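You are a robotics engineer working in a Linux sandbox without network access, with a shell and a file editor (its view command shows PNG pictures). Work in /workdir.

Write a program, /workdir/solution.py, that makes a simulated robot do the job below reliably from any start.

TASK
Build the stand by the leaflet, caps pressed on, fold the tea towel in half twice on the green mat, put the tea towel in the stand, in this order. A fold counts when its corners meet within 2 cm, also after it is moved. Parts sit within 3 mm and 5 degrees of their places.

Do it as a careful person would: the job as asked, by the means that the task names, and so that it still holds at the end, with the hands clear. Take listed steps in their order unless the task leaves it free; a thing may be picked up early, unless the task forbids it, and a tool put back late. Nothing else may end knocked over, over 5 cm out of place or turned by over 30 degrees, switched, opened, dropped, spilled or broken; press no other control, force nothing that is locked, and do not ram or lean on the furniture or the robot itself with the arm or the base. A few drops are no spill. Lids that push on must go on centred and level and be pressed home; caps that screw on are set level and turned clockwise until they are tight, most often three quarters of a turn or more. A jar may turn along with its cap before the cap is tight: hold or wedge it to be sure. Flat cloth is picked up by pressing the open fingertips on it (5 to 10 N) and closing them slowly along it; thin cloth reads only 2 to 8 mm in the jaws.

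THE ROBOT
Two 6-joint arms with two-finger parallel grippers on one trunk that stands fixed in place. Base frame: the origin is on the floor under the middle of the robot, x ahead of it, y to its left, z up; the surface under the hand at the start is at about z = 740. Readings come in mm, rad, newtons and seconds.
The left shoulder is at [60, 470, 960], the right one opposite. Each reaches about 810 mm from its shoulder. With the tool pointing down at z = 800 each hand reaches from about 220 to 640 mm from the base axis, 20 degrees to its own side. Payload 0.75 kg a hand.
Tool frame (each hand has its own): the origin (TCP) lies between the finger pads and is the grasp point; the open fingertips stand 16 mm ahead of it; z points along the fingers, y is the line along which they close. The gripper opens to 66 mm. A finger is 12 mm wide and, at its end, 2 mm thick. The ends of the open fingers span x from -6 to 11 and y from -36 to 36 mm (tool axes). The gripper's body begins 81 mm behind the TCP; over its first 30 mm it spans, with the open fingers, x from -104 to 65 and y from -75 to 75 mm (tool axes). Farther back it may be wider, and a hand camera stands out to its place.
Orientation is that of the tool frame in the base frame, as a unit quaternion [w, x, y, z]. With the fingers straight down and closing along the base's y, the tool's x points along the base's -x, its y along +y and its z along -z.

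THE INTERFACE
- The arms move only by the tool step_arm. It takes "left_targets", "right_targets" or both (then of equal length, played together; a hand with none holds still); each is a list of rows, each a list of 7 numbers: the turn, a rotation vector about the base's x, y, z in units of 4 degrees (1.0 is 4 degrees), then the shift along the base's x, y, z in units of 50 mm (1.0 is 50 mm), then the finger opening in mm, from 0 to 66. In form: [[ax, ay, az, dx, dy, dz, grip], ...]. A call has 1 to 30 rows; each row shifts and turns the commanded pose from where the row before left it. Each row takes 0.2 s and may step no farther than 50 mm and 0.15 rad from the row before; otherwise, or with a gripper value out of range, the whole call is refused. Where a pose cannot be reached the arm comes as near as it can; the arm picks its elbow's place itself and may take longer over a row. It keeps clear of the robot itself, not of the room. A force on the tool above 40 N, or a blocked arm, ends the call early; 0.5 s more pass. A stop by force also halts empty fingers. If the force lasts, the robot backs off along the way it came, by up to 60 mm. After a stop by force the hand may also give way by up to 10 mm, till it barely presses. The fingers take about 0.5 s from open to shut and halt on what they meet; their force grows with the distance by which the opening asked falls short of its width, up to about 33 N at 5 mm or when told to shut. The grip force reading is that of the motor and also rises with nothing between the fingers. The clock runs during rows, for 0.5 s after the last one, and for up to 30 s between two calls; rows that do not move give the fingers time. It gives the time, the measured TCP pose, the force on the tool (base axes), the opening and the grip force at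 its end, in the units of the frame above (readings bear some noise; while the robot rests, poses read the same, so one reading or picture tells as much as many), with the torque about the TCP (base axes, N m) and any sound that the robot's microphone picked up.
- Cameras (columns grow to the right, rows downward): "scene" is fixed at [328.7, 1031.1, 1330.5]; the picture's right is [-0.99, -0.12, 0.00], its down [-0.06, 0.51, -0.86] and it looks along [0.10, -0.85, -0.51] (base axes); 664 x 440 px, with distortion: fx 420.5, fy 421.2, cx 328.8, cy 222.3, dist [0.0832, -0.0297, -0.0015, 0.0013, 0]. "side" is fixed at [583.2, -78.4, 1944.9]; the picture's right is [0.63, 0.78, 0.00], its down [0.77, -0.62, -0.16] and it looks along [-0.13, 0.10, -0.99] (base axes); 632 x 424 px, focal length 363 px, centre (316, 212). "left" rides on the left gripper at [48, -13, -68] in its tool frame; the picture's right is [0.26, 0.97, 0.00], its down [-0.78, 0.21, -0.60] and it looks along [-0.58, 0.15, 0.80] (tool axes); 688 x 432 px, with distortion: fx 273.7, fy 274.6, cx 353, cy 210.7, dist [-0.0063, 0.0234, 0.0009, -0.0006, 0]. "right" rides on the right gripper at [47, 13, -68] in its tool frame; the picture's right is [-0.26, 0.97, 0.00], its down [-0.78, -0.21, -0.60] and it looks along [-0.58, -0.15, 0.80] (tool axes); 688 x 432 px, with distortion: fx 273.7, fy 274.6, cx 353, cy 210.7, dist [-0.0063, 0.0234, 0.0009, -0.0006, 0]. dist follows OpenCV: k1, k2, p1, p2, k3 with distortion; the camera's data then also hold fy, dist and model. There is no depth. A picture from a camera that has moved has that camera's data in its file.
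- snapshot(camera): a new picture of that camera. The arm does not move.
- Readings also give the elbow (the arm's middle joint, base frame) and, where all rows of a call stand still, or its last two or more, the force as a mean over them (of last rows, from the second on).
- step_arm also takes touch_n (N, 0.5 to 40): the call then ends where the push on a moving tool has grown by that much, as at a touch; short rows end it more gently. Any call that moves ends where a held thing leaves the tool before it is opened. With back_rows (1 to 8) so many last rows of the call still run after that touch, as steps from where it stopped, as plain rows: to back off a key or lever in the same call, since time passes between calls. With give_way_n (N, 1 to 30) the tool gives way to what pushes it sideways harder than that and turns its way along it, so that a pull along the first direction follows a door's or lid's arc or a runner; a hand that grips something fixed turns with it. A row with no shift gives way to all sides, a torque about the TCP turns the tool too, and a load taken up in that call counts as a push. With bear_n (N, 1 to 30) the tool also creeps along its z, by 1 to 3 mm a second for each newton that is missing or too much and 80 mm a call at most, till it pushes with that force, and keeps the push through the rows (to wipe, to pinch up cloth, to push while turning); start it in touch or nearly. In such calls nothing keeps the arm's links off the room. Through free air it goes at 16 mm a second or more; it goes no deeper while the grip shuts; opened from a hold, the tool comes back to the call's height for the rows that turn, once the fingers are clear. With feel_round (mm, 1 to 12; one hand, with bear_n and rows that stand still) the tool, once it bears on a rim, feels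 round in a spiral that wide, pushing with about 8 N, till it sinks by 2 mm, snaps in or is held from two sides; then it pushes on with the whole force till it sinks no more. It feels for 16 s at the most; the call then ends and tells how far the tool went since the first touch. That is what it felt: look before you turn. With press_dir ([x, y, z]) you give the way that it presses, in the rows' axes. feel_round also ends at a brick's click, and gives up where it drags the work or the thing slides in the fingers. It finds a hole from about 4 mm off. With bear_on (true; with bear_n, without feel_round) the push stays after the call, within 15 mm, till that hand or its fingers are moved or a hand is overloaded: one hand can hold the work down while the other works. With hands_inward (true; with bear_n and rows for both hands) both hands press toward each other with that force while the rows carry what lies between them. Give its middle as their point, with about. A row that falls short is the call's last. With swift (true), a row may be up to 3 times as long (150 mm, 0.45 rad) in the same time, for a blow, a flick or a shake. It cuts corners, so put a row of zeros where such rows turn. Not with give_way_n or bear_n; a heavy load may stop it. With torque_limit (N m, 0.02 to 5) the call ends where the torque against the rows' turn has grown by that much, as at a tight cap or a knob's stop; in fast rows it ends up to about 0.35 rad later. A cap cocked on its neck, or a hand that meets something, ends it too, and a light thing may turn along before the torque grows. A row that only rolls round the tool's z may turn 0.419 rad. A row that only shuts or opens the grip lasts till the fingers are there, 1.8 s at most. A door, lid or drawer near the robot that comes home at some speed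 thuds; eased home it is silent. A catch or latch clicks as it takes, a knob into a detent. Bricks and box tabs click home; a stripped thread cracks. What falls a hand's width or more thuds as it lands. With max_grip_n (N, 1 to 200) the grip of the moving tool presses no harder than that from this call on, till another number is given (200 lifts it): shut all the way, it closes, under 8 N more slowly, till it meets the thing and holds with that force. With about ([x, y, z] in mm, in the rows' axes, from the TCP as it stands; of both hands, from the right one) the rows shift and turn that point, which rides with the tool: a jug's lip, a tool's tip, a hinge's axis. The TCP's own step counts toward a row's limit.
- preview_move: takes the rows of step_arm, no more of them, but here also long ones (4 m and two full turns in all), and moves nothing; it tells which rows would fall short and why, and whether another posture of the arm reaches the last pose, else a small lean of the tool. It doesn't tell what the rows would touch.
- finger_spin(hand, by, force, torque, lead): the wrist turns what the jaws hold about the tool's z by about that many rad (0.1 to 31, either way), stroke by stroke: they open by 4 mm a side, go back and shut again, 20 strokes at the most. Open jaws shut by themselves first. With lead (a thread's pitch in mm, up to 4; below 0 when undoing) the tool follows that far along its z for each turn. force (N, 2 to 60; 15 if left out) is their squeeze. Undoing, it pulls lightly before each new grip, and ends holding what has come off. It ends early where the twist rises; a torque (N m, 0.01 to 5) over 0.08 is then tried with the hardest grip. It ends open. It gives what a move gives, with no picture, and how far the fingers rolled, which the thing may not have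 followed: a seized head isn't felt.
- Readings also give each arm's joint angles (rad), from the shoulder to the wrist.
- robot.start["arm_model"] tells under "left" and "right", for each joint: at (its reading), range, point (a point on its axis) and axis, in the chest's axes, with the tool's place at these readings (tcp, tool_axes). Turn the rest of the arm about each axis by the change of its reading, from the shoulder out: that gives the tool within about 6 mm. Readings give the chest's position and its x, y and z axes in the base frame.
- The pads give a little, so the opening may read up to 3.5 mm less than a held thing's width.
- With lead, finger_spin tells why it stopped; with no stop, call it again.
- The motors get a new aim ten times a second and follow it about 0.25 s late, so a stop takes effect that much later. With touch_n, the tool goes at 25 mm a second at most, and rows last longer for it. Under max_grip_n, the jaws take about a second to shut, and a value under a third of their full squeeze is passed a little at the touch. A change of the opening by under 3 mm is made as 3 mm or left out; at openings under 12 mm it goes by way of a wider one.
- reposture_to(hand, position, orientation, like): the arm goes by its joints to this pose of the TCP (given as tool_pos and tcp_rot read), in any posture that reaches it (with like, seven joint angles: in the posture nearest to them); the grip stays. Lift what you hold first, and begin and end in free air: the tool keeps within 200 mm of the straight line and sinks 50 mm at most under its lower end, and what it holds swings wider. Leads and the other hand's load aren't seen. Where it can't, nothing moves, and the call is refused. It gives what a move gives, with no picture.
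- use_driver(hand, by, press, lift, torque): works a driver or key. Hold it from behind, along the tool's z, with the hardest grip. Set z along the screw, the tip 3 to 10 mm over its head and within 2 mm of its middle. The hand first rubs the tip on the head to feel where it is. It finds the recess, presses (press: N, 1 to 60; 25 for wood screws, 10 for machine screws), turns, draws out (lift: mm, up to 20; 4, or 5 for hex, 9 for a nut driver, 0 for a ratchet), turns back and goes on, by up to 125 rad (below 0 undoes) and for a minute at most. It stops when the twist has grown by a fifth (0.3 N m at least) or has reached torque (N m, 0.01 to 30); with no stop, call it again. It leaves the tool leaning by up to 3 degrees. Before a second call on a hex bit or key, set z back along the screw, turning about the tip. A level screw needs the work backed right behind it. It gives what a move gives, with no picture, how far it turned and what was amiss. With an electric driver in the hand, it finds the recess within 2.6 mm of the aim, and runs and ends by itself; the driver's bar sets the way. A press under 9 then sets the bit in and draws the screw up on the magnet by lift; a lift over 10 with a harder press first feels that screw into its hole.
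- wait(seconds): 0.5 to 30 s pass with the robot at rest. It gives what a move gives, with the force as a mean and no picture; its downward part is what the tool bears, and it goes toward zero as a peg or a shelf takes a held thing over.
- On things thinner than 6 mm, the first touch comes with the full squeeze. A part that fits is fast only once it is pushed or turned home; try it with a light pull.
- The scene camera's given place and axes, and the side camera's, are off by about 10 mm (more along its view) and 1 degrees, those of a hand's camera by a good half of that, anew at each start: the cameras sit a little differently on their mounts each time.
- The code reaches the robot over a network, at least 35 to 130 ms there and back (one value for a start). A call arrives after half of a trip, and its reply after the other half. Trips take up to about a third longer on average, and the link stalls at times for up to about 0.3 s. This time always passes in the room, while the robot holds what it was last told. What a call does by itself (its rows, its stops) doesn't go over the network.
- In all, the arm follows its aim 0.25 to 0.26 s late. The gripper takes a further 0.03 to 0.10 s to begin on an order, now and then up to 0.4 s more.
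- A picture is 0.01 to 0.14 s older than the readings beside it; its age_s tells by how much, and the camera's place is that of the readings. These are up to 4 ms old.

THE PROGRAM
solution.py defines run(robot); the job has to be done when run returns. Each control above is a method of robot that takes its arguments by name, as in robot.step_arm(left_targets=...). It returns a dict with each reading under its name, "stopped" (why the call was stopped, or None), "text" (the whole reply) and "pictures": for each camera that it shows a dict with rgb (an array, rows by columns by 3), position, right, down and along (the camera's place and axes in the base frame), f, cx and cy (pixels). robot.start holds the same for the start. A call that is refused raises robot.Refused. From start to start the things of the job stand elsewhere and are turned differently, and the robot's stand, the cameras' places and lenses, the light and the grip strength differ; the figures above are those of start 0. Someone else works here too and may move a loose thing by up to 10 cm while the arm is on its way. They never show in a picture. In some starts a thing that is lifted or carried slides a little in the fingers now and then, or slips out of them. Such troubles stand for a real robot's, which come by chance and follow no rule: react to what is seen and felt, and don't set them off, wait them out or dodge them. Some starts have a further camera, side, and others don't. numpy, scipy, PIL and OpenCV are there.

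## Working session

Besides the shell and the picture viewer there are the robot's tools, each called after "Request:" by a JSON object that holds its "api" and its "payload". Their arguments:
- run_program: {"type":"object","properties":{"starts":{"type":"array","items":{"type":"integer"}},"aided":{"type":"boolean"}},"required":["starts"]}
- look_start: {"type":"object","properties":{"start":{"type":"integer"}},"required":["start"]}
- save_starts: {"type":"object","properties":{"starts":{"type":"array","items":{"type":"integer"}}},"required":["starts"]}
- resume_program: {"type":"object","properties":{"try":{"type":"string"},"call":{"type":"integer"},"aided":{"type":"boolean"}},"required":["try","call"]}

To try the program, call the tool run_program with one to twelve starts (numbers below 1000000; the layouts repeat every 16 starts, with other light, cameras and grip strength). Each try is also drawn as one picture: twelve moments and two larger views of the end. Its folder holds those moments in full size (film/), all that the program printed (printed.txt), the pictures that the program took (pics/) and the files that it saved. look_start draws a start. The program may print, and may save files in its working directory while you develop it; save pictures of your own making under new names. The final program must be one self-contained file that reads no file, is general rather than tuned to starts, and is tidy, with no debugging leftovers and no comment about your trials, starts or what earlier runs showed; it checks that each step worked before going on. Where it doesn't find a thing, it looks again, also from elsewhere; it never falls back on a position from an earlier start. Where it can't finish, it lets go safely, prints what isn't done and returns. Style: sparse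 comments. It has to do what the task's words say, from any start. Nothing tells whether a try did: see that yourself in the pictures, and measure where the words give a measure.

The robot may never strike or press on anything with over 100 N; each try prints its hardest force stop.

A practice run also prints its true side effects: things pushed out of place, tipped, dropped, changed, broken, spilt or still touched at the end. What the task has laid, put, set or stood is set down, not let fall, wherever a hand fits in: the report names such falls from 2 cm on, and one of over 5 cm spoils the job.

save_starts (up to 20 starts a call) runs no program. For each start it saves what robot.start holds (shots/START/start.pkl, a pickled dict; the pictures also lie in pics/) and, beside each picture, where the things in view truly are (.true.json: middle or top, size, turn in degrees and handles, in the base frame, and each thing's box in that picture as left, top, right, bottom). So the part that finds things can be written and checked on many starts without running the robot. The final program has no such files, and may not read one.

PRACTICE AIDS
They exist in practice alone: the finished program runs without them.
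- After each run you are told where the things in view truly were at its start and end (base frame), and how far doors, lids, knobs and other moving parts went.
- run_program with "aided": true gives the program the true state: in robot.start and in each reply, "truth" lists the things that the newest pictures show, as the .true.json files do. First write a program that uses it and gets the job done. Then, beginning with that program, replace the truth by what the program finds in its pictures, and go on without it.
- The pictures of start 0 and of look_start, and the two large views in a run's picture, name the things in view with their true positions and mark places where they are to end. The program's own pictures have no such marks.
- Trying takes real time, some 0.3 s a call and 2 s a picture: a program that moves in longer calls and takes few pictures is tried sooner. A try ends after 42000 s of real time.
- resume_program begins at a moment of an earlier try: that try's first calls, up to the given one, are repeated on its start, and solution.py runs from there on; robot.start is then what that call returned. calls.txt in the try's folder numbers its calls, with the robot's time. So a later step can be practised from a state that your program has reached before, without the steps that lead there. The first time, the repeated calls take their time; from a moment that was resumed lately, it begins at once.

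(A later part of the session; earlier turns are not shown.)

Request:
{"api": "run_program", "payload": {"starts": [365,366,367,369,370,371,372,373,374,375,376,377], "aided": true}}

```text
start 365: the program ran to its end; ended at 1866 s after 1133 calls; force stops 0; side effects: none; picture: runs/165_start365/film.png
truly, at the start (base frame, mm): stand middle [410.0, -343.0, 779.0], turned -89.0 degrees; long slat middle [281.0, 477.0, 754.0], turned -93.0 degrees; long slat middle [324.0, 475.0, 754.0], turned -93.0 degrees; long slat middle [367.0, 472.0, 754.0], turned -93.0 degrees; long slat middle [409.0, 470.0, 754.0], turned -93.0 degrees; short slat middle [746.0, 437.0, 745.0], turned 68.0 degrees; short slat middle [497.0, 506.0, 754.0], turned -93.0 degrees; short slat middle [539.0, 504.0, 754.0], turned -93.0 degrees; short slat middle [582.0, 502.0, 754.0], turned -93.0 degrees; price board middle [410.0, -343.0, 778.0], turned -89.0 degrees; dowel cap middle [452.0, 323.0, 758.0], turned -36.0 degrees; dowel cap middle [568.0, 324.0, 758.0], turned 119.0 degrees; tea towel middle [412.0, -16.0, 741.0], its own corners [[233.0, 162.0, 741.0], [308.0, -231.0, 742.0], [582.0, -190.0, 741.0], [507.0, 205.0, 741.0]], 100% lying open; green mat top [435.0, 30.0, 740.0], turned -90.0 degrees; stand top [410.0, -343.0, 752.0], turned -89.0 degrees
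truly, at the end (base frame, mm): stand middle [404.0, -349.0, 779.0], turned -86.0 degrees; long slat middle [412.0, -448.0, 757.0], turned -176.0 degrees; long slat middle [398.0, -249.0, 757.0], turned -176.0 degrees; long slat middle [411.0, -449.0, 779.0], turned -176.0 degrees; long slat middle [398.0, -248.0, 779.0], turned -176.0 degrees; short slat middle [274.0, -357.0, 790.0], turned -86.0 degrees; short slat middle [534.0, -340.0, 768.0], turned -86.0 degrees; short slat middle [275.0, -357.0, 768.0], turned -86.0 degrees; short slat middle [534.0, -340.0, 790.0], turned -86.0 degrees; price board middle [534.0, -340.0, 822.0], turned -86.0 degrees; dowel cap middle [281.0, -457.0, 806.0], turned -121.0 degrees; dowel cap middle [268.0, -258.0, 806.0], turned 51.0 degrees; tea towel middle [412.0, -358.0, 758.0], its own corners [[312.0, -295.0, 753.0], [321.0, -298.0, 764.0], [315.0, -297.0, 758.0], [318.0, -295.0, 755.0]], 25% lying open; green mat top [435.0, 30.0, 740.0], turned -90.0 degrees; stand top [404.0, -349.0, 752.0], turned -86.0 degrees; slat board middle [431.0, 469.0, 744.0], turned -93.0 degrees

start 366: the program ran to its end; ended at 1928 s after 1189 calls; force stops 0; side effects: none; picture: runs/165_start366/film.png
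truly, at the start (base frame, mm): stand middle [426.0, -362.0, 779.0], turned -79.0 degrees; long slat middle [308.0, 405.0, 755.0], turned -89.0 degrees; long slat middle [351.0, 406.0, 754.0], turned -90.0 degrees; long slat middle [394.0, 351.0, 754.0], turned -89.0 degrees; long slat middle [436.0, 406.0, 754.0], turned -90.0 degrees; short slat middle [479.0, 447.0, 754.0], turned -90.0 degrees; short slat middle [522.0, 447.0, 754.0], turned -90.0 degrees; short slat middle [564.0, 447.0, 754.0], turned -90.0 degrees; short slat middle [603.0, 493.0, 754.0], turned -91.0 degrees; price board middle [426.0, -362.0, 778.0], turned -79.0 degrees; dowel cap middle [503.0, 300.0, 758.0], turned 128.0 degrees; dowel cap middle [581.0, 302.0, 758.0], turned -156.0 degrees; tea towel middle [418.0, 38.0, 741.0], its own corners [[313.0, 266.0, 750.0], [246.0, -128.0, 741.0], [517.0, -184.0, 741.0], [583.0, 211.0, 741.0]], 100% lying open; green mat top [435.0, -20.0, 740.0], turned -90.0 degrees; stand top [426.0, -362.0, 752.0], turned -79.0 degrees
truly, at the end (base frame, mm): stand middle [421.0, -363.0, 779.0], turned -78.0 degrees; long slat middle [443.0, -461.0, 757.0], turned -168.0 degrees; long slat middle [400.0, -265.0, 757.0], turned -168.0 degrees; long slat middle [443.0, -462.0, 779.0], turned -168.0 degrees; long slat middle [399.0, -265.0, 779.0], turned -168.0 degrees; short slat middle [548.0, -336.0, 768.0], turned -78.0 degrees; short slat middle [294.0, -390.0, 768.0], turned -78.0 degrees; short slat middle [548.0, -336.0, 790.0], turned -78.0 degrees; short slat middle [293.0, -391.0, 790.0], turned -78.0 degrees; price board middle [547.0, -336.0, 822.0], turned -78.0 degrees; dowel cap middle [315.0, -489.0, 806.0], turned 33.0 degrees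; dowel cap middle [272.0, -294.0, 806.0], turned 146.0 degrees; tea towel middle [428.0, -367.0, 758.0], its own corners [[320.0, -318.0, 753.0], [329.0, -323.0, 767.0], [321.0, -325.0, 758.0], [324.0, -327.0, 755.0]], 26% lying open; green mat top [435.0, -20.0, 740.0], turned -90.0 degrees; stand top [421.0, -363.0, 752.0], turned -78.0 degrees; slat board middle [458.0, 406.0, 744.0], turned -90.0 degrees

start 367: the program ran to its end; ended at 2394 s after 1372 calls; force stops 0; side effects: none; picture: runs/165_start367/film.png
truly, at the start (base frame, mm): stand middle [499.0, -368.0, 779.0], turned -113.0 degrees; long slat middle [344.0, 441.0, 754.0], turned -88.0 degrees; long slat middle [387.0, 443.0, 754.0], turned -88.0 degrees; long slat middle [429.0, 444.0, 754.0], turned -88.0 degrees; long slat middle [472.0, 445.0, 754.0], turned -88.0 degrees; short slat middle [514.0, 486.0, 754.0], turned -88.0 degrees; short slat middle [557.0, 487.0, 754.0], turned -88.0 degrees; short slat middle [604.0, 345.0, 754.0], turned -86.0 degrees; short slat middle [642.0, 490.0, 754.0], turned -88.0 degrees; price board middle [499.0, -368.0, 778.0], turned -113.0 degrees; dowel cap middle [540.0, 296.0, 758.0], turned -163.0 degrees; dowel cap middle [734.0, 379.0, 749.0], turned -129.0 degrees; tea towel middle [481.0, -11.0, 741.0], its own corners [[366.0, 214.0, 741.0], [316.0, -185.0, 741.0], [590.0, -229.0, 741.0], [640.0, 169.0, 741.0]], 100% lying open; green mat top [485.0, 30.0, 740.0], turned -90.0 degrees; stand top [499.0, -368.0, 752.0], turned -113.0 degrees; slat board middle [494.0, 446.0, 744.0], turned -88.0 degrees
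truly, at the end (base frame, mm): stand middle [493.0, -365.0, 779.0], turned -112.0 degrees; long slat middle [457.0, -457.0, 757.0], turned 158.0 degrees; long slat middle [531.0, -272.0, 757.0], turned 158.0 degrees; long slat middle [456.0, -458.0, 779.0], turned 158.0 degrees; long slat middle [531.0, -271.0, 779.0], turned 158.0 degrees; short slat middle [613.0, -413.0, 768.0], turned -112.0 degrees; short slat middle [373.0, -317.0, 768.0], turned -112.0 degrees; short slat middle [614.0, -413.0, 790.0], turned -112.0 degrees; short slat middle [372.0, -316.0, 790.0], turned -111.0 degrees; price board middle [613.0, -413.0, 822.0], turned -112.0 degrees; dowel cap middle [335.0, -410.0, 806.0], turned 129.0 degrees; dowel cap middle [409.0, -224.0, 806.0], turned 167.0 degrees; tea towel middle [498.0, -374.0, 758.0], its own corners [[436.0, -271.0, 753.0], [442.0, -279.0, 762.0], [438.0, -277.0, 757.0], [439.0, -282.0, 755.0]], 26% lying open; green mat top [485.0, 30.0, 740.0], turned -90.0 degrees; stand top [493.0, -365.0, 752.0], turned -112.0 degrees; slat board middle [494.0, 446.0, 744.0], turned -88.0 degrees

start 369: the program ran to its end; ended at 2036 s after 1170 calls; force stops 0; side effects: none; picture: runs/165_start369/film.png
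truly, at the start (base frame, mm): stand middle [416.0, -447.0, 779.0], turned -88.0 degrees; long slat middle [296.0, 313.0, 755.0], turned -88.0 degrees; long slat middle [339.0, 314.0, 755.0], turned -88.0 degrees; long slat middle [381.0, 316.0, 755.0], turned -88.0 degrees; long slat middle [424.0, 317.0, 755.0], turned -88.0 degrees; short slat middle [466.0, 358.0, 755.0], turned -88.0 degrees; short slat middle [746.0, 321.0, 745.0], turned 77.0 degrees; short slat middle [554.0, 219.0, 755.0], turned -89.0 degrees; short slat middle [638.0, 433.0, 745.0], turned -80.0 degrees; price board middle [416.0, -447.0, 778.0], turned -88.0 degrees; dowel cap middle [470.0, 206.0, 759.0], turned -132.0 degrees; dowel cap middle [596.0, 245.0, 759.0], turned -10.0 degrees; tea towel middle [420.0, -58.0, 741.0], its own corners [[224.0, 101.0, 741.0], [339.0, -283.0, 741.0], [607.0, -213.0, 741.0], [492.0, 171.0, 740.0]], 100% lying open; green mat top [435.0, -70.0, 740.0], turned -90.0 degrees; stand top [416.0, -447.0, 752.0], turned -88.0 degrees; slat board middle [446.0, 317.0, 745.0], turned -88.0 degrees
truly, at the end (base frame, mm): stand middle [387.0, -469.0, 779.0], turned -86.0 degrees; long slat middle [394.0, -568.0, 757.0], turned -176.0 degrees; long slat middle [381.0, -368.0, 757.0], turned -177.0 degrees; long slat middle [394.0, -568.0, 779.0], turned -177.0 degrees; long slat middle [381.0, -369.0, 779.0], turned -177.0 degrees; short slat middle [517.0, -460.0, 768.0], turned -87.0 degrees; short slat middle [258.0, -476.0, 790.0], turned 94.0 degrees; short slat middle [257.0, -477.0, 768.0], turned -87.0 degrees; short slat middle [517.0, -460.0, 790.0], turned -87.0 degrees; price board middle [517.0, -460.0, 822.0], turned -86.0 degrees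; dowel cap middle [266.0, -19.0, 749.0], turned -161.0 degrees; dowel cap middle [593.0, 241.0, 758.0], turned -11.0 degrees; tea towel middle [455.0, -63.0, 741.0], its own corners [[299.0, 130.0, 741.0], [331.0, -267.0, 741.0], [603.0, -245.0, 741.0], [573.0, 140.0, 741.0]], 100% lying open; green mat top [435.0, -70.0, 740.0], turned -90.0 degrees; stand top [387.0, -469.0, 752.0], turned -86.0 degrees; slat board middle [444.0, 315.0, 744.0], turned -89.0 degrees
Stopped at cap 1: the base of the stand was not found. Not done: cap 1, cap 2, the first fold, the second fold, smoothing the hem, matching the corners, putting the towel in the stand, tidying it there, final.

start 370: the program ran to its end; ended at 1924 s after 1133 calls; force stops 0; side effects: none; picture: runs/165_start370/film.png
truly, at the start (base frame, mm): stand middle [503.0, -452.0, 779.0], turned -92.0 degrees; long slat middle [317.0, 219.0, 754.0], turned 80.0 degrees; long slat middle [376.0, 346.0, 754.0], turned -91.0 degrees; long slat middle [419.0, 346.0, 754.0], turned -91.0 degrees; long slat middle [462.0, 345.0, 754.0], turned -91.0 degrees; short slat middle [505.0, 384.0, 754.0], turned -91.0 degrees; short slat middle [548.0, 384.0, 754.0], turned -91.0 degrees; short slat middle [628.0, 419.0, 754.0], turned -96.0 degrees; short slat middle [716.0, 313.0, 745.0], turned 92.0 degrees; price board middle [503.0, -452.0, 778.0], turned -92.0 degrees; dowel cap middle [547.0, 194.0, 758.0], turned 164.0 degrees; dowel cap middle [609.0, 207.0, 758.0], turned 115.0 degrees; tea towel middle [490.0, -91.0, 741.0], its own corners [[287.0, 60.0, 741.0], [418.0, -320.0, 741.0], [683.0, -240.0, 745.0], [553.0, 140.0, 741.0]], 100% lying open; green mat top [485.0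, -70.0, 740.0], turned -90.0 degrees; stand top [503.0, -452.0, 752.0], turned -92.0 degrees; slat board middle [483.0, 345.0, 744.0], turned -91.0 degrees
truly, at the end (base frame, mm): stand middle [494.0, -451.0, 779.0], turned -91.0 degrees; long slat middle [496.0, -350.0, 757.0], turned -1.0 degrees; long slat middle [492.0, -551.0, 757.0], turned 179.0 degrees; long slat middle [492.0, -551.0, 779.0], turned 179.0 degrees; long slat middle [495.0, -351.0, 779.0], turned 179.0 degrees; short slat middle [624.0, -452.0, 768.0], turned -91.0 degrees; short slat middle [364.0, -449.0, 768.0], turned -90.0 degrees; short slat middle [624.0, -453.0, 790.0], turned -91.0 degrees; short slat middle [363.0, -449.0, 790.0], turned 89.0 degrees; price board middle [623.0, -452.0, 822.0], turned -91.0 degrees; dowel cap middle [362.0, -549.0, 806.0], turned 72.0 degrees; dowel cap middle [365.0, -349.0, 806.0], turned 57.0 degrees; tea towel middle [501.0, -457.0, 759.0], its own corners [[409.0, -384.0, 753.0], [419.0, -385.0, 765.0], [411.0, -386.0, 757.0], [413.0, -386.0, 755.0]], 25% lying open; green mat top [485.0, -70.0, 740.0], turned -90.0 degrees; stand top [494.0, -451.0, 752.0], turned -91.0 degrees; slat board middle [483.0, 345.0, 744.0], turned -91.0 degrees

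start 371: the program ran to its end; ended at 1651 s after 978 calls; force stops 7, the hardest at 44 N; side effects: none; picture: runs/165_start371/film.png
truly, at the start (base frame, mm): stand middle [405.0, -316.0, 779.0], turned -94.0 degrees; long slat middle [285.0, 445.0, 754.0], turned -90.0 degrees; long slat middle [328.0, 445.0, 754.0], turned -90.0 degrees; long slat middle [371.0, 445.0, 754.0], turned -90.0 degrees; long slat middle [413.0, 445.0, 754.0], turned -90.0 degrees; short slat middle [456.0, 485.0, 754.0], turned -90.0 degrees; short slat middle [499.0, 485.0, 754.0], turned -90.0 degrees; short slat middle [542.0, 485.0, 754.0], turned -90.0 degrees; short slat middle [621.0, 513.0, 751.0], turned -103.0 degrees; price board middle [405.0, -316.0, 778.0], turned -94.0 degrees; dowel cap middle [459.0, 288.0, 758.0], turned 162.0 degrees; dowel cap middle [674.0, 352.0, 749.0], turned -136.0 degrees; tea towel middle [377.0, 69.0, 740.0], its own corners [[295.0, 304.0, 760.0], [210.0, -77.0, 705.0], [453.0, -162.0, 741.0], [559.0, 224.0, 741.0]], 100% lying open; green mat top [435.0, 30.0, 740.0], turned -90.0 degrees; stand top [405.0, -316.0, 752.0], turned -94.0 degrees
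truly, at the end (base frame, mm): stand middle [404.0, -318.0, 779.0], turned -94.0 degrees; long slat middle [398.0, -417.0, 757.0], turned 177.0 degrees; long slat middle [411.0, -218.0, 757.0], turned 176.0 degrees; long slat middle [398.0, -417.0, 779.0], turned 176.0 degrees; long slat middle [411.0, -217.0, 779.0], turned 176.0 degrees; short slat middle [534.0, -327.0, 768.0], turned -94.0 degrees; short slat middle [275.0, -309.0, 768.0], turned -94.0 degrees; short slat middle [534.0, -327.0, 790.0], turned -94.0 degrees; short slat middle [274.0, -309.0, 790.0], turned 86.0 degrees; price board middle [399.0, -474.0, 747.0], turned 176.0 degrees; dowel cap middle [459.0, 288.0, 758.0], turned 162.0 degrees; dowel cap middle [674.0, 352.0, 749.0], turned -136.0 degrees; tea towel middle [449.0, 57.0, 741.0], its own corners [[308.0, 266.0, 741.0], [310.0, -134.0, 741.0], [583.0, -145.0, 741.0], [584.0, 250.0, 741.0]], 100% lying open; green mat top [435.0, 30.0, 740.0], turned -90.0 degrees; stand top [404.0, -318.0, 752.0], turned -94.0 degrees; slat board middle [435.0, 445.0, 744.0], turned -90.0 degrees
Stopped at part 9 of the stand: a move was stopped: stopped in row 3 (right hand): the force on the tool passed its limit at 42 N (the readings are from after the stop); the commanded pose is now the measured one. Not done: part 9 of the stand, cap 1, cap 2, the first fold, the second fold, smoothing the hem, matching the corners, putting the towel in the stand, tidying it there, final.

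start 372: the program ran to its end; ended at 1767 s after 1043 calls; force stops 0; side effects: none; picture: runs/165_start372/film.png
truly, at the start (base frame, mm): stand middle [430.0, -313.0, 779.0], turned -94.0 degrees; long slat middle [283.0, 462.0, 754.0], turned -87.0 degrees; long slat middle [326.0, 464.0, 754.0], turned -87.0 degrees; long slat middle [368.0, 467.0, 754.0], turned -87.0 degrees; long slat middle [411.0, 469.0, 754.0], turned -87.0 degrees; short slat middle [452.0, 511.0, 754.0], turned -87.0 degrees; short slat middle [494.0, 514.0, 754.0], turned -87.0 degrees; short slat middle [537.0, 516.0, 754.0], turned -87.0 degrees; short slat middle [580.0, 518.0, 754.0], turned -87.0 degrees; price board middle [430.0, -313.0, 778.0], turned -94.0 degrees; dowel cap middle [518.0, 356.0, 758.0], turned 86.0 degrees; dowel cap middle [741.0, 383.0, 749.0], turned -113.0 degrees; tea towel middle [420.0, 69.0, 741.0], its own corners [[259.0, 263.0, 741.0], [296.0, -135.0, 741.0], [572.0, -121.0, 741.0], [535.0, 279.0, 741.0]], 100% lying open; green mat top [435.0, 30.0, 740.0], turned -90.0 degrees; stand top [430.0, -313.0, 752.0], turned -94.0 degrees; stand leaflet middle [741.0, 30.0, 873.0], turned -78.0 degrees
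truly, at the end (base frame, mm): stand middle [422.0, -312.0, 779.0], turned -93.0 degrees; long slat middle [417.0, -411.0, 757.0], turned 177.0 degrees; long slat middle [427.0, -211.0, 757.0], turned 177.0 degrees; long slat middle [417.0, -413.0, 779.0], turned 177.0 degrees; long slat middle [428.0, -211.0, 779.0], turned 177.0 degrees; short slat middle [552.0, -320.0, 768.0], turned -93.0 degrees; short slat middle [292.0, -305.0, 768.0], turned -93.0 degrees; short slat middle [552.0, -320.0, 790.0], turned -93.0 degrees; short slat middle [292.0, -304.0, 790.0], turned -93.0 degrees; price board middle [552.0, -320.0, 822.0], turned -93.0 degrees; dowel cap middle [287.0, -404.0, 806.0], turned 0.0 degrees; dowel cap middle [298.0, -205.0, 806.0], turned -172.0 degrees; tea towel middle [433.0, -319.0, 758.0], its own corners [[338.0, -246.0, 753.0], [351.0, -249.0, 766.0], [341.0, -250.0, 759.0], [346.0, -247.0, 755.0]], 26% lying open; green mat top [435.0, 30.0, 740.0], turned -90.0 degrees; stand top [422.0, -312.0, 752.0], turned -93.0 degrees; slat board middle [433.0, 470.0, 744.0], turned -87.0 degrees

start 373: the program ran to its end; ended at 2024 s after 1169 calls; force stops 0; side effects: none; picture: runs/165_start373/film.png
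truly, at the start (base frame, mm): stand middle [500.0, -488.0, 779.0], turned -97.0 degrees; long slat middle [338.0, 315.0, 754.0], turned -89.0 degrees; long slat middle [380.0, 316.0, 754.0], turned -89.0 degrees; long slat middle [423.0, 316.0, 754.0], turned -89.0 degrees; long slat middle [466.0, 317.0, 754.0], turned -89.0 degrees; short slat middle [508.0, 357.0, 754.0], turned -89.0 degrees; short slat middle [551.0, 358.0, 754.0], turned -89.0 degrees; short slat middle [594.0, 358.0, 754.0], turned -89.0 degrees; short slat middle [723.0, 323.0, 751.0], turned 159.0 degrees; price board middle [500.0, -488.0, 778.0], turned -97.0 degrees; dowel cap middle [534.0, 193.0, 758.0], turned -89.0 degrees; dowel cap middle [708.0, 175.0, 749.0], turned 138.0 degrees; tea towel middle [446.0, -78.0, 741.0], its own corners [[371.0, 161.0, 753.0], [257.0, -220.0, 727.0], [516.0, -311.0, 741.0], [633.0, 72.0, 741.0]], 100% lying open; green mat top [485.0, -120.0, 740.0], turned -90.0 degrees; stand top [500.0, -488.0, 752.0], turned -97.0 degrees; slat board middle [488.0, 317.0, 744.0], turned -89.0 degrees
truly, at the end (base frame, mm): stand middle [485.0, -484.0, 779.0], turned -95.0 degrees; long slat middle [477.0, -582.0, 757.0], turned 175.0 degrees; long slat middle [494.0, -384.0, 757.0], turned 175.0 degrees; long slat middle [476.0, -584.0, 779.0], turned 175.0 degrees; long slat middle [494.0, -383.0, 779.0], turned 175.0 degrees; short slat middle [614.0, -495.0, 768.0], turned -95.0 degrees; short slat middle [356.0, -472.0, 768.0], turned -95.0 degrees; short slat middle [614.0, -496.0, 790.0], turned -95.0 degrees; short slat middle [355.0, -472.0, 790.0], turned 85.0 degrees; price board middle [615.0, -496.0, 822.0], turned -95.0 degrees; dowel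 cap middle [347.0, -572.0, 806.0], turned 178.0 degrees; dowel cap middle [364.0, -373.0, 806.0], turned 71.0 degrees; tea towel middle [490.0, -487.0, 757.0], its own corners [[396.0, -416.0, 753.0], [403.0, -417.0, 758.0], [404.0, -410.0, 756.0], [400.0, -421.0, 755.0]], 25% lying open; green mat top [485.0, -120.0, 740.0], turned -90.0 degrees; stand top [485.0, -484.0, 752.0], turned -95.0 degrees; slat board middle [488.0, 317.0, 744.0], turned -89.0 degrees

start 374: the program ran to its end; ended at 1844 s after 1081 calls; force stops 0; side effects: none; picture: runs/165_start374/film.png
truly, at the start (base frame, mm): stand middle [431.0, -323.0, 779.0], turned -76.0 degrees; long slat middle [296.0, 457.0, 754.0], turned -89.0 degrees; long slat middle [339.0, 457.0, 754.0], turned -89.0 degrees; long slat middle [382.0, 378.0, 754.0], turned 90.0 degrees; long slat middle [424.0, 459.0, 754.0], turned -89.0 degrees; short slat middle [466.0, 499.0, 754.0], turned -89.0 degrees; short slat middle [512.0, 545.0, 754.0], turned 90.0 degrees; short slat middle [552.0, 500.0, 754.0], turned -89.0 degrees; short slat middle [673.0, 525.0, 745.0], turned 80.0 degrees; price board middle [431.0, -323.0, 778.0], turned -76.0 degrees; dowel cap middle [503.0, 283.0, 751.0], turned 13.0 degrees; dowel cap middle [605.0, 349.0, 758.0], turned -93.0 degrees; tea towel middle [361.0, 25.0, 740.0], its own corners [[247.0, 251.0, 741.0], [213.0, -147.0, 708.0], [467.0, -194.0, 741.0], [520.0, 204.0, 741.0]], 100% lying open; green mat top [435.0, 30.0, 740.0], turned -90.0 degrees; stand top [431.0, -323.0, 752.0], turned -76.0 degrees
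truly, at the end (base frame, mm): stand middle [425.0, -326.0, 779.0], turned -76.0 degrees; long slat middle [450.0, -423.0, 757.0], turned -166.0 degrees; long slat middle [401.0, -228.0, 757.0], turned -166.0 degrees; long slat middle [449.0, -424.0, 779.0], turned 14.0 degrees; long slat middle [401.0, -229.0, 779.0], turned -166.0 degrees; short slat middle [552.0, -295.0, 768.0], turned -76.0 degrees; short slat middle [299.0, -358.0, 768.0], turned 104.0 degrees; short slat middle [551.0, -295.0, 790.0], turned -76.0 degrees; short slat middle [298.0, -357.0, 790.0], turned -76.0 degrees; price board middle [551.0, -295.0, 822.0], turned -76.0 degrees; dowel cap middle [323.0, -455.0, 806.0], turned 20.0 degrees; dowel cap middle [275.0, -261.0, 806.0], turned -148.0 degrees; tea towel middle [431.0, -328.0, 757.0], its own corners [[318.0, -289.0, 753.0], [325.0, -291.0, 763.0], [322.0, -291.0, 757.0], [325.0, -292.0, 755.0]], 26% lying open; green mat top [435.0, 30.0, 740.0], turned -90.0 degrees; stand top [425.0, -326.0, 752.0], turned -76.0 degrees; slat board middle [446.0, 459.0, 744.0], turned -89.0 degrees

start 375: the program ran to its end; ended at 1921 s after 1158 calls; force stops 0; side effects: none; picture: runs/165_start375/film.png
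truly, at the start (base frame, mm): stand middle [449.0, -460.0, 779.0], turned -70.0 degrees; long slat middle [282.0, 308.0, 754.0], turned -89.0 degrees; long slat middle [325.0, 309.0, 754.0], turned -89.0 degrees; long slat middle [368.0, 309.0, 754.0], turned -89.0 degrees; long slat middle [411.0, 310.0, 754.0], turned -89.0 degrees; short slat middle [453.0, 350.0, 754.0], turned -89.0 degrees; short slat middle [496.0, 351.0, 754.0], turned -89.0 degrees; short slat middle [539.0, 351.0, 754.0], turned -89.0 degrees; short slat middle [745.0, 324.0, 745.0], turned -96.0 degrees; price board middle [449.0, -460.0, 778.0], turned -70.0 degrees; dowel cap middle [508.0, 181.0, 758.0], turned -2.0 degrees; dowel cap middle [688.0, 157.0, 749.0], turned 123.0 degrees; tea towel middle [411.0, -118.0, 741.0], its own corners [[320.0, 117.0, 741.0], [229.0, -273.0, 741.0], [496.0, -346.0, 741.0], [588.0, 44.0, 741.0]], 100% lying open; green mat top [435.0, -120.0, 740.0], turned -90.0 degrees; stand top [449.0, -460.0, 752.0], turned -70.0 degrees; slat board middle [432.0, 310.0, 744.0], turned -89.0 degrees
truly, at the end (base frame, mm): stand middle [439.0, -460.0, 779.0], turned -67.0 degrees; long slat middle [480.0, -552.0, 757.0], turned -157.0 degrees; long slat middle [400.0, -368.0, 757.0], turned -157.0 degrees; long slat middle [479.0, -553.0, 779.0], turned -157.0 degrees; long slat middle [401.0, -368.0, 779.0], turned -157.0 degrees; short slat middle [558.0, -409.0, 768.0], turned 113.0 degrees; short slat middle [319.0, -511.0, 768.0], turned 113.0 degrees; short slat middle [558.0, -409.0, 790.0], turned 113.0 degrees; short slat middle [319.0, -511.0, 790.0], turned 113.0 degrees; price board middle [559.0, -410.0, 822.0], turned -67.0 degrees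; dowel cap middle [359.0, -603.0, 806.0], turned -108.0 degrees; dowel cap middle [280.0, -419.0, 806.0], turned -137.0 degrees; tea towel middle [451.0, -462.0, 758.0], its own corners [[333.0, -440.0, 753.0], [350.0, -440.0, 771.0], [338.0, -436.0, 757.0], [341.0, -442.0, 755.0]], 26% lying open; green mat top [435.0, -120.0, 740.0], turned -90.0 degrees; stand top [439.0, -460.0, 752.0], turned -67.0 degrees; slat board middle [432.0, 310.0, 744.0], turned -89.0 degrees

start 376: the program ran to its end; ended at 2450 s after 1493 calls; force stops 0; side effects: none; picture: runs/165_start376/film.png
truly, at the start (base frame, mm): stand middle [429.0, -386.0, 779.0], turned -69.0 degrees; long slat middle [285.0, 395.0, 754.0], turned -90.0 degrees; long slat middle [328.0, 395.0, 754.0], turned -90.0 degrees; long slat middle [731.0, 381.0, 745.0], turned 57.0 degrees; long slat middle [413.0, 395.0, 754.0], turned -90.0 degrees; short slat middle [456.0, 435.0, 754.0], turned -90.0 degrees; short slat middle [500.0, 463.0, 754.0], turned -95.0 degrees; short slat middle [542.0, 435.0, 754.0], turned -90.0 degrees; short slat middle [584.0, 435.0, 754.0], turned -90.0 degrees; price board middle [429.0, -386.0, 778.0], turned -69.0 degrees; dowel cap middle [480.0, 270.0, 758.0], turned -90.0 degrees; dowel cap middle [523.0, 274.0, 758.0], turned 10.0 degrees; tea towel middle [408.0, -51.0, 741.0], its own corners [[208.0, 103.0, 737.0], [332.0, -278.0, 741.0], [599.0, -202.0, 741.0], [474.0, 179.0, 741.0]], 100% lying open; green mat top [435.0, -20.0, 740.0], turned -90.0 degrees; stand top [429.0, -386.0, 752.0], turned -69.0 degrees; slat board middle [435.0, 395.0, 744.0], turned -90.0 degrees
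truly, at the end (base frame, mm): stand middle [414.0, -392.0, 779.0], turned -65.0 degrees; long slat middle [457.0, -482.0, 757.0], turned -154.0 degrees; long slat middle [372.0, -301.0, 757.0], turned -154.0 degrees; long slat middle [372.0, -300.0, 779.0], turned -155.0 degrees; long slat middle [458.0, -482.0, 779.0], turned -155.0 degrees; short slat middle [532.0, -336.0, 768.0], turned -65.0 degrees; short slat middle [296.0, -447.0, 768.0], turned -65.0 degrees; short slat middle [532.0, -337.0, 790.0], turned -65.0 degrees; short slat middle [296.0, -448.0, 790.0], turned 115.0 degrees; price board middle [532.0, -337.0, 822.0], turned -65.0 degrees; dowel cap middle [340.0, -538.0, 806.0], turned 174.0 degrees; dowel cap middle [254.0, -357.0, 806.0], turned -57.0 degrees; tea towel middle [426.0, -394.0, 757.0], its own corners [[307.0, -370.0, 753.0], [319.0, -374.0, 760.0], [314.0, -373.0, 757.0], [316.0, -374.0, 755.0]], 27% lying open; green mat top [435.0, -20.0, 740.0], turned -90.0 degrees; stand top [414.0, -392.0, 752.0], turned -65.0 degrees; slat board middle [435.0, 395.0, 744.0], turned -90.0 degrees

start 377: the program ran to its end; ended at 2927 s after 1733 calls; force stops 0; side effects: none; picture: runs/165_start377/film.png
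truly, at the start (base frame, mm): stand middle [501.0, -383.0, 779.0], turned -77.0 degrees; long slat middle [338.0, 394.0, 754.0], turned -93.0 degrees; long slat middle [381.0, 392.0, 754.0], turned -93.0 degrees; long slat middle [423.0, 390.0, 754.0], turned -93.0 degrees; long slat middle [466.0, 388.0, 754.0], turned -93.0 degrees; short slat middle [511.0, 426.0, 754.0], turned -93.0 degrees; short slat middle [754.0, 363.0, 745.0], turned 103.0 degrees; short slat middle [596.0, 421.0, 754.0], turned -93.0 degrees; short slat middle [639.0, 419.0, 754.0], turned -93.0 degrees; price board middle [501.0, -383.0, 778.0], turned -77.0 degrees; dowel cap middle [548.0, 357.0, 758.0], turned 177.0 degrees; dowel cap middle [642.0, 241.0, 758.0], turned -170.0 degrees; tea towel middle [525.0, -4.0, 741.0], its own corners [[364.0, 190.0, 741.0], [401.0, -208.0, 741.0], [677.0, -194.0, 741.0], [640.0, 206.0, 741.0]], 100% lying open; green mat top [485.0, -20.0, 740.0], turned -90.0 degrees; stand top [501.0, -383.0, 752.0], turned -77.0 degrees
truly, at the end (base frame, mm): stand middle [488.0, -383.0, 779.0], turned -73.0 degrees; long slat middle [517.0, -478.0, 757.0], turned -163.0 degrees; long slat middle [458.0, -287.0, 757.0], turned -163.0 degrees; long slat middle [518.0, -479.0, 779.0], turned -163.0 degrees; long slat middle [459.0, -287.0, 779.0], turned -163.0 degrees; short slat middle [612.0, -345.0, 768.0], turned -73.0 degrees; short slat middle [362.0, -421.0, 790.0], turned 107.0 degrees; short slat middle [364.0, -421.0, 768.0], turned -73.0 degrees; short slat middle [612.0, -344.0, 790.0], turned -73.0 degrees; price board middle [611.0, -344.0, 822.0], turned -73.0 degrees; dowel cap middle [334.0, -325.0, 806.0], turned 108.0 degrees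; dowel cap middle [393.0, -516.0, 806.0], turned 97.0 degrees; tea towel middle [496.0, -388.0, 760.0], its own corners [[383.0, -355.0, 753.0], [394.0, -353.0, 766.0], [389.0, -355.0, 757.0], [393.0, -354.0, 755.0]], 24% lying open; green mat top [485.0, -20.0, 740.0], turned -90.0 degrees; stand top [488.0, -383.0, 752.0], turned -73.0 degrees; slat board middle [488.0, 387.0, 744.0], turned -93.0 degrees
```

```bash
cd /workdir; grep -aE "TROUBLE|CAPSUNK" runs/165_start*/log.txt | cut -c14-260 | sed 's/\/log.txt//' 
```

```text
t365:CAPSUNK 3.4 [  0.67   0.14 -10.34] 22.6 seen [ 1.12 -0.04 -0.5 ] 0.99 [([280.0, -446.0, 806.0], 0)]
t365:CAPSUNK 11.2 [ 1.18 -4.89 -0.65] 22.6 seen [ 2.25 -6.26  5.14] 0.91 [([279.0, -252.0, 812.0], 18)]
t365:TROUBLE 714 a cap or its dowel is not where it was | add_cap set_cap over_dowel
t365:CAPSUNK 2.8 [-0.07 -0.43 -7.97] 22.6 seen [ 1.69  0.72 -0.91] 0.96 [([277.0, -256.0, 806.0], 0)]
t366:CAPSUNK 3.2 [  1.43   0.03 -10.47] 22.7 seen [0.77 0.1  0.25] 0.98 [([315.0, -487.0, 806.0], 0)]
t366:CAPSUNK 3.0 [ 0.93  0.88 -9.44] 22.7 seen [ 0.82  0.76 -0.11] 0.97 [([275.0, -291.0, 806.0], 0)]
t367:TROUBLE 259 the right hand missed a long slat | add fetch_and_mount take_to_mount take
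t367:CAPSUNK 3.1 [ 0.31 -0.26 -9.75] 22.3 seen [ 1.14 -0.18 -1.38] 0.96 [([337.0, -416.0, 806.0], 0)]
t367:CAPSUNK 8.8 [-2.25 -3.33 -6.81] 20.9 seen [0.66 0.07 1.39] 0.96 [([407.0, -229.0, 808.0], 2)]
t369:CAPSUNK 18.0 [-2.6  -6.24 -8.4 ] 22.3 seen [-1.7  -6.37 -0.32] 0.97 [([282.0, -559.0, 808.0], 1)]
t369:CAPSUNK 17.7 [-1.57 -8.29 -8.16] 22.5 seen [-0.8  -8.7   0.08] 0.96 [([274.0, -568.0, 808.0], 1)]
t369:CAPSUNK 17.7 [-3.66 -9.83 -8.11] 22.5 seen [-2.73 -9.97  0.  ] 0.96 [([265.0, -576.0, 808.0], 1)]
t369:TROUBLE 655 a cap does not go on its dowel | add_cap set_cap
t369:TROUBLE 726 the base of the stand was not found | add_cap set_cap over_dowel measure_stand survey_stand
t369:TROUBLE 798 the base of the stand was not found | add_cap set_cap over_dowel measure_stand survey_stand
t369:TROUBLE 870 the base of the stand was not found | add_cap set_cap over_dowel measure_stand survey_stand
t369:TROUBLE 942 the base of the stand was not found | add_cap set_cap over_dowel measure_stand survey_stand
t369:TROUBLE 1014 the base of the stand was not found | add_cap set_cap over_dowel measure_stand survey_stand
t369:TROUBLE 1086 the base of the stand was not found | add_cap set_cap over_dowel measure_stand survey_stand
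t369:TROUBLE 1161 the base of the stand was not found | add_cap set_cap over_dowel measure_stand survey_stand
t370:CAPSUNK 18.0 [ 1.32 -0.76 -9.8 ] 22.4 seen [ 1.4  -0.65 -0.45] 0.97 [([368.0, -549.0, 808.0], 1)]
t370:CAPSUNK 3.1 [  1.24   1.11 -10.95] 22.4 seen [ 1.59  1.16 -1.7 ] 0.98 [([374.0, -348.0, 806.0], 0)]
t371:TROUBLE 176 a move was stopped: stopped in row 5 (left hand): the held thing left the tool; the commanded pose is now the measured one | add fetch_and_mount pass_slat hand_over lay_on_swap put travel move move_together
t371:TROUBLE 492 a move was stopped: stopped in row 5 (right hand): the held thing left the tool; the commanded pose is now the measured one | add fetch_and_mount mount lift_inward move move_together
t371:TROUBLE 715 a move was stopped: stopped in row 5 (right hand): the held thing left the tool; the commanded pose is now the measured one | add fetch_and_mount mount check_stand look travel move move_together
t371:TROUBLE 756 a move was stopped: stopped in row 6 (right hand): the force on the tool passed its limit at 42 N (the readings are from after the stop); the commanded pose is now the measured one | add fetch_and_mount stand_board_up shov
t371:TROUBLE 786 a move was stopped: stopped in row 3 (right hand): the force on the tool passed its limit at 40 N (the readings are from after the stop); the commanded pose is now the measured one | add fetch_and_mount stand_board_up shov
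t371:TROUBLE 822 a move was stopped: stopped in row 3 (right hand): the force on the tool passed its limit at 42 N (the readings are from after the stop); the commanded pose is now the measured one | add fetch_and_mount stand_board_up shov
t371:TROUBLE 858 a move was stopped: stopped in row 3 (right hand): the force on the tool passed its limit at 44 N (the readings are from after the stop); the commanded pose is now the measured one | add fetch_and_mount stand_board_up shov
t371:TROUBLE 889 a move was stopped: stopped in row 6 (right hand): the force on the tool passed its limit at 43 N (the readings are from after the stop); the commanded pose is now the measured one | add fetch_and_mount stand_board_up shov
t371:TROUBLE 932 a move was stopped: stopped in row 6 (right hand): the force on the tool passed its limit at 43 N (the readings are from after the stop); the commanded pose is now the measured one | add fetch_and_mount stand_board_up shov
t371:TROUBLE 975 a move was stopped: stopped in row 3 (right hand): the force on the tool passed its limit at 42 N (the readings are from after the stop); the commanded pose is now the measured one | add fetch_and_mount stand_board_up shov
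t372:CAPSUNK 18.0 [ 1.87 -0.04 -8.94] 22.7 seen [ 1.77 -0.1   0.22] 0.97 [([291.0, -405.0, 808.0], 1)]
t372:CAPSUNK 3.4 [  1.06   1.62 -10.32] 22.7 seen [ 1.19  1.29 -0.91] 0.97 [([305.0, -205.0, 808.0], 0)]
t373:TROUBLE 311 the right hand missed a short slat | add fetch_and_mount take_to_mount take
t373:CAPSUNK 17.8 [ 1.56 -1.13 -9.49] 22.6 seen [ 1.63 -1.02 -0.12] 0.97 [([356.0, -573.0, 808.0], 0)]
t373:CAPSUNK 18.0 [  2.32  -0.23 -11.26] 22.6 seen [ 2.61 -0.04 -1.81] 0.98 [([378.0, -374.0, 808.0], 1)]
t374:CAPSUNK 17.9 [-2.56 -1.56 -9.13] 22.5 seen [-2.13 -1.28  0.54] 0.97 [([323.0, -452.0, 808.0], 2)]
t374:CAPSUNK 11.9 [  2.17   0.94 -10.67] 22.5 seen [ 2.46  0.55 -1.1 ] 0.97 [([279.0, -258.0, 808.0], 1)]
t375:CAPSUNK 3.2 [  1.06  -0.25 -10.57] 22.5 seen [ 1.79 -1.15 -2.18] 0.97 [([363.0, -600.0, 806.0], 0)]
t375:TROUBLE 668 the left hand missed a cap | add_cap set_cap pass_cap take_upright_cap take_cap
t375:TROUBLE 719 a move was stopped: stopped in row 2 (left hand): the held thing left the tool; the commanded pose is now the measured one | add_cap set_cap pass_cap put_cap put lower move move_together
t375:CAPSUNK 4.3 [  1.93   0.71 -11.1 ] 22.5 seen [ 1.18  0.42 -0.12] 0.98 [([292.0, -413.0, 806.0], 1)]
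t376:CAPSUNK 3.0 [  1.38  -0.31 -10.72] 22.6 seen [ 1.13 -0.37 -1.62] 0.97 [([338.0, -528.0, 806.0], 0)]
t376:CAPSUNK 18.0 [ 1.77 -6.13 -7.59] 22.6 seen [ 1.46 -5.87  1.53] 0.98 [([266.0, -348.0, 808.0], 1)]
t376:CAPSUNK 18.2 [-1.   -5.53 -7.66] 22.6 seen [-1.51 -5.52  1.23] 0.98 [([263.0, -354.0, 807.0], 1)]
t377:TROUBLE 200 the right hand missed a long slat | add fetch_and_mount take_to_mount take
t377:TROUBLE 621 a long slat does not go on its dowels | add fetch_and_mount
t377:TROUBLE 876 a move was stopped: stopped in row 11 (right hand): the held thing left the tool; the commanded pose is now the measured one | add fetch_and_mount mount travel move move_together
t377:CAPSUNK 3.2 [  1.22   0.21 -10.09] 22.4 seen [ 1.11  0.49 -0.41] 0.98 [([397.0, -515.0, 806.0], 1)]
t377:CAPSUNK 17.6 [ 0.82  0.22 -5.44] 22.4 seen [1.19 0.5  0.25] 0.98 [([345.0, -322.0, 808.0], 0)]
```

```bash
cd /workdir && grep -aE "touch|CAPSUNK|STUB" runs/165_start{369,376,370}/log.txt runs/163_start*/log.txt | cut -c6-220 | sed 's/\/log.txt//' ; grep -an "TROUBLE 655" runs/165_start369/log.txt | cut -c1-20; awk '/TROUBLE 655/{f=1} f{print} /TROUBLE 798/{exit}' runs/165_start369/log.txt | cut -c1-200 | grep -av PEEK | head -50
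```

```text
165_start369:STUB [-0.5  0.1  0. ] 0.95 in hand [-0.36  0.11  1.29] 0.97
165_start369:   touch [-0.16 -0.24  1.29] [ 2.1 -1.1  2.3]
165_start369:CAPSUNK 18.0 [-2.6  -6.24 -8.4 ] 22.3 seen [-1.7  -6.37 -0.32] 0.97 [([282.0, -559.0, 808.0], 1)]
165_start369:STUB [-0.6  0.6  0. ] 0.95 in hand [-0.4   0.07  1.29] 0.97
165_start369:   touch [ 0.24 -0.43  1.43] [ 0.7 -0.7  1.4]
165_start369:CAPSUNK 17.7 [-1.57 -8.29 -8.16] 22.5 seen [-0.8  -8.7   0.08] 0.96 [([274.0, -568.0, 808.0], 1)]
165_start369:STUB [-7.  -6.2  0. ] 0.83 in hand [-0.4   0.07  1.3 ] 0.97
165_start369:   touch [-0.08 -0.45  1.29] [ 1.  -0.6  1.9]
165_start369:CAPSUNK 17.7 [-3.66 -9.83 -8.11] 22.5 seen [-2.73 -9.97  0.  ] 0.96 [([265.0, -576.0, 808.0], 1)]
165_start376:STUB [-0.2  1.   0. ] 0.95 in hand [0.13 0.51 1.29] 0.97
165_start376:   touch [-0.04 -0.13 -0.14] [0.7 0.3 1.2]
165_start376:CAPSUNK 3.0 [  1.38  -0.31 -10.72] 22.6 seen [ 1.13 -0.37 -1.62] 0.97 [([338.0, -528.0, 806.0], 0)]
165_start376:STUB [-1.7  0.   0. ] 0.93 in hand [-0.51  0.51  1.25] 0.98
165_start376:   touch [0.22 0.17 0.55] [ 1.3 -1.1  2.7]
165_start376:CAPSUNK 18.0 [ 1.77 -6.13 -7.59] 22.6 seen [ 1.46 -5.87  1.53] 0.98 [([266.0, -348.0, 808.0], 1)]
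165_start376:STUB [-1.3 -6.5  0. ] 0.95 in hand [-0.51  0.51  1.25] 0.98
165_start376:   touch [-0.82  0.17  2.6 ] [-1.3 -0.4  6.5]
165_start376:CAPSUNK 18.2 [-1.   -5.53 -7.66] 22.6 seen [-1.51 -5.52  1.23] 0.98 [([263.0, -354.0, 807.0], 1)]
165_start370:STUB [ 0.1 -0.4  0. ] 0.93 in hand [-0.54 -0.02  1.28] 0.97
165_start370:   touch [-0.05 -0.83  1.36] [0.6 0.  1.9]
165_start370:CAPSUNK 18.0 [ 1.32 -0.76 -9.8 ] 22.4 seen [ 1.4  -0.65 -0.45] 0.97 [([368.0, -549.0, 808.0], 1)]
165_start370:STUB [ 0.  -0.4  0. ] 0.92 in hand [ 0.49 -0.1   1.37] 0.98
165_start370:   touch [0.13 0.76 1.71] [0.7 0.1 0.6]
165_start370:CAPSUNK 3.1 [  1.24   1.11 -10.95] 22.4 seen [ 1.59  1.16 -1.7 ] 0.98 [([374.0, -348.0, 806.0], 0)]
163_start362:the right tool went since the first touch: [-4.2, -4.2, -12.0]
370:TROUBLE 655 a ca
TROUBLE 655 a cap does not go on its dowel | add_cap set_cap
   shot 667 right measure_cap t 1203.9 [ 278.14 -569.12  890.8 ]
   shot 669 left survey t 1205.8 [ 310.72  419.94 1045.75]
   shot 671 left survey t 1207.9 [ 419.19  330.1  1044.44]
   shot 673 left survey t 1210.2 [ 530.99  430.42 1045.13]
   shot 675 left survey t 1212.2 [ 584.29  356.58 1039.05]
   shot 677 left survey t 1214.0 [ 637.21  404.57 1019.46]
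   shot 679 left survey t 1217.0 [ 524.54  169.38 1034.81]
   shot 681 left survey t 1219.0 [ 414.84  129.74 1047.8 ]
   shot 683 left survey t 1221.3 [ 246.14  130.19 1046.76]
   shot 686 right survey t 1228.8 [ 524.02 -153.32 1032.3 ]
   shot 688 right survey t 1230.9 [ 415.37 -111.54 1046.08]
   shot 690 right survey t 1233.2 [ 243.64 -111.16 1044.5 ]
   shot 693 right survey t 1238.3 [ 573.83 -521.73 1041.76]
   shot 695 right survey t 1240.7 [ 414.07 -522.79 1044.92]
   shot 697 right survey t 1243.0 [ 244.66 -521.66 1045.09]
SLATS [ 273.31  -22.31  757.    594.13  236.34  757.    873.38 -216.99  757.  ]
   shot 700 right measure_cap t 1258.5 [279.37 -11.64 843.35]
   shot 703 right measure_cap t 1262.2 [276.99 -67.74 863.83]
   cap [0.94 0.92 0.83 0.87 0.87 0.85 0.88 0.88] [0.98 0.9  0.83 0.88 0.88 0.85 0.86 0.86]
CAP [274.28 -21.4  750.85] [0. 0. 1.] 0.94
   shot 706 right measure_cap t 1271.0 [278.81  -9.85 836.67]
   shot 709 right measure_cap t 1275.2 [277.63 -65.66 856.57]
   cap [0.95 0.92 0.83 0.87 0.87 0.85 0.88 0.88] [0.99 0.9  0.83 0.89 0.89 0.85 0.86 0.86]
CAP [274.03 -20.53 749.05] [0. 0. 1.] 0.95
TAKE cap 22.5 [-0.74 -1.53 13.7 ] [-0.  0.]
   shot 718 right over_dowel t 1290.6 [ 285.07 -573.03  857.31]
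   shot 720 right measure_stand t 1293.1 [ 271.62 -402.09  944.09]
   shot 722 right measure_stand t 1297.0 [ 493.43 -545.59  942.48]
STAND [ 398.64 -464.5   750.43] 0.47 0.16391528 moved [ 2.68 -4.39  0.11] [ 0.01 -0.   -0.66]
   shot 724 right survey t 1300.8 [ 339.79 -432.11 1045.07]
   shot 726 right survey t 1303.1 [ 508.73 -381.64 1043.52]
TROUBLE 726 the base of the stand was not found | add_cap set_cap over_dowel measure_stand survey_stand
   shot 738 right measure_cap t 1321.7 [ 278.45 -568.92  891.4 ]
   shot 741 left survey t 1324.5 [ 311.02  419.63 1044.74]
   shot 743 left survey t 1326.6 [ 420.38  329.36 1046.02]
   shot 745 left survey t 1328.7 [ 530.99  431.02 1044.89]
   shot 747 left survey t 1330.6 [ 584.19  356.68 1039.35]
   shot 749 left survey t 1332.3 [ 638.02  404.16 1021.37]
   shot 751 left survey t 1335.2 [ 523.43  168.69 1034.55]
   shot 753 left survey t 1337.3 [ 413.85  130.26 1046.1 ]
   shot 755 left survey t 1339.6 [ 246.42  129.27 1045.95]
   shot 758 right survey t 1346.9 [ 524.75 -152.62 1032.92]
   shot 760 right survey t 1349.0 [ 412.86 -111.94 1047.  ]
   shot 762 right survey t 1351.3 [ 244.52 -111.95 1046.09]
   shot 764 right survey t 1355.6 [ 573.64 -520.34 1042.25]
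   shot 767 right survey t 1358.7 [ 415.18 -522.11 1044.05]
   shot 769 right survey t 1361.0 [ 244.85 -521.68 1044.96]
SLATS [ 270.54  -23.71  757.    593.88  236.3   757.    873.12 -217.52  757.  ]
   shot 772 right measure_cap t 1377.9 [275.08 -13.35 841.75]
```

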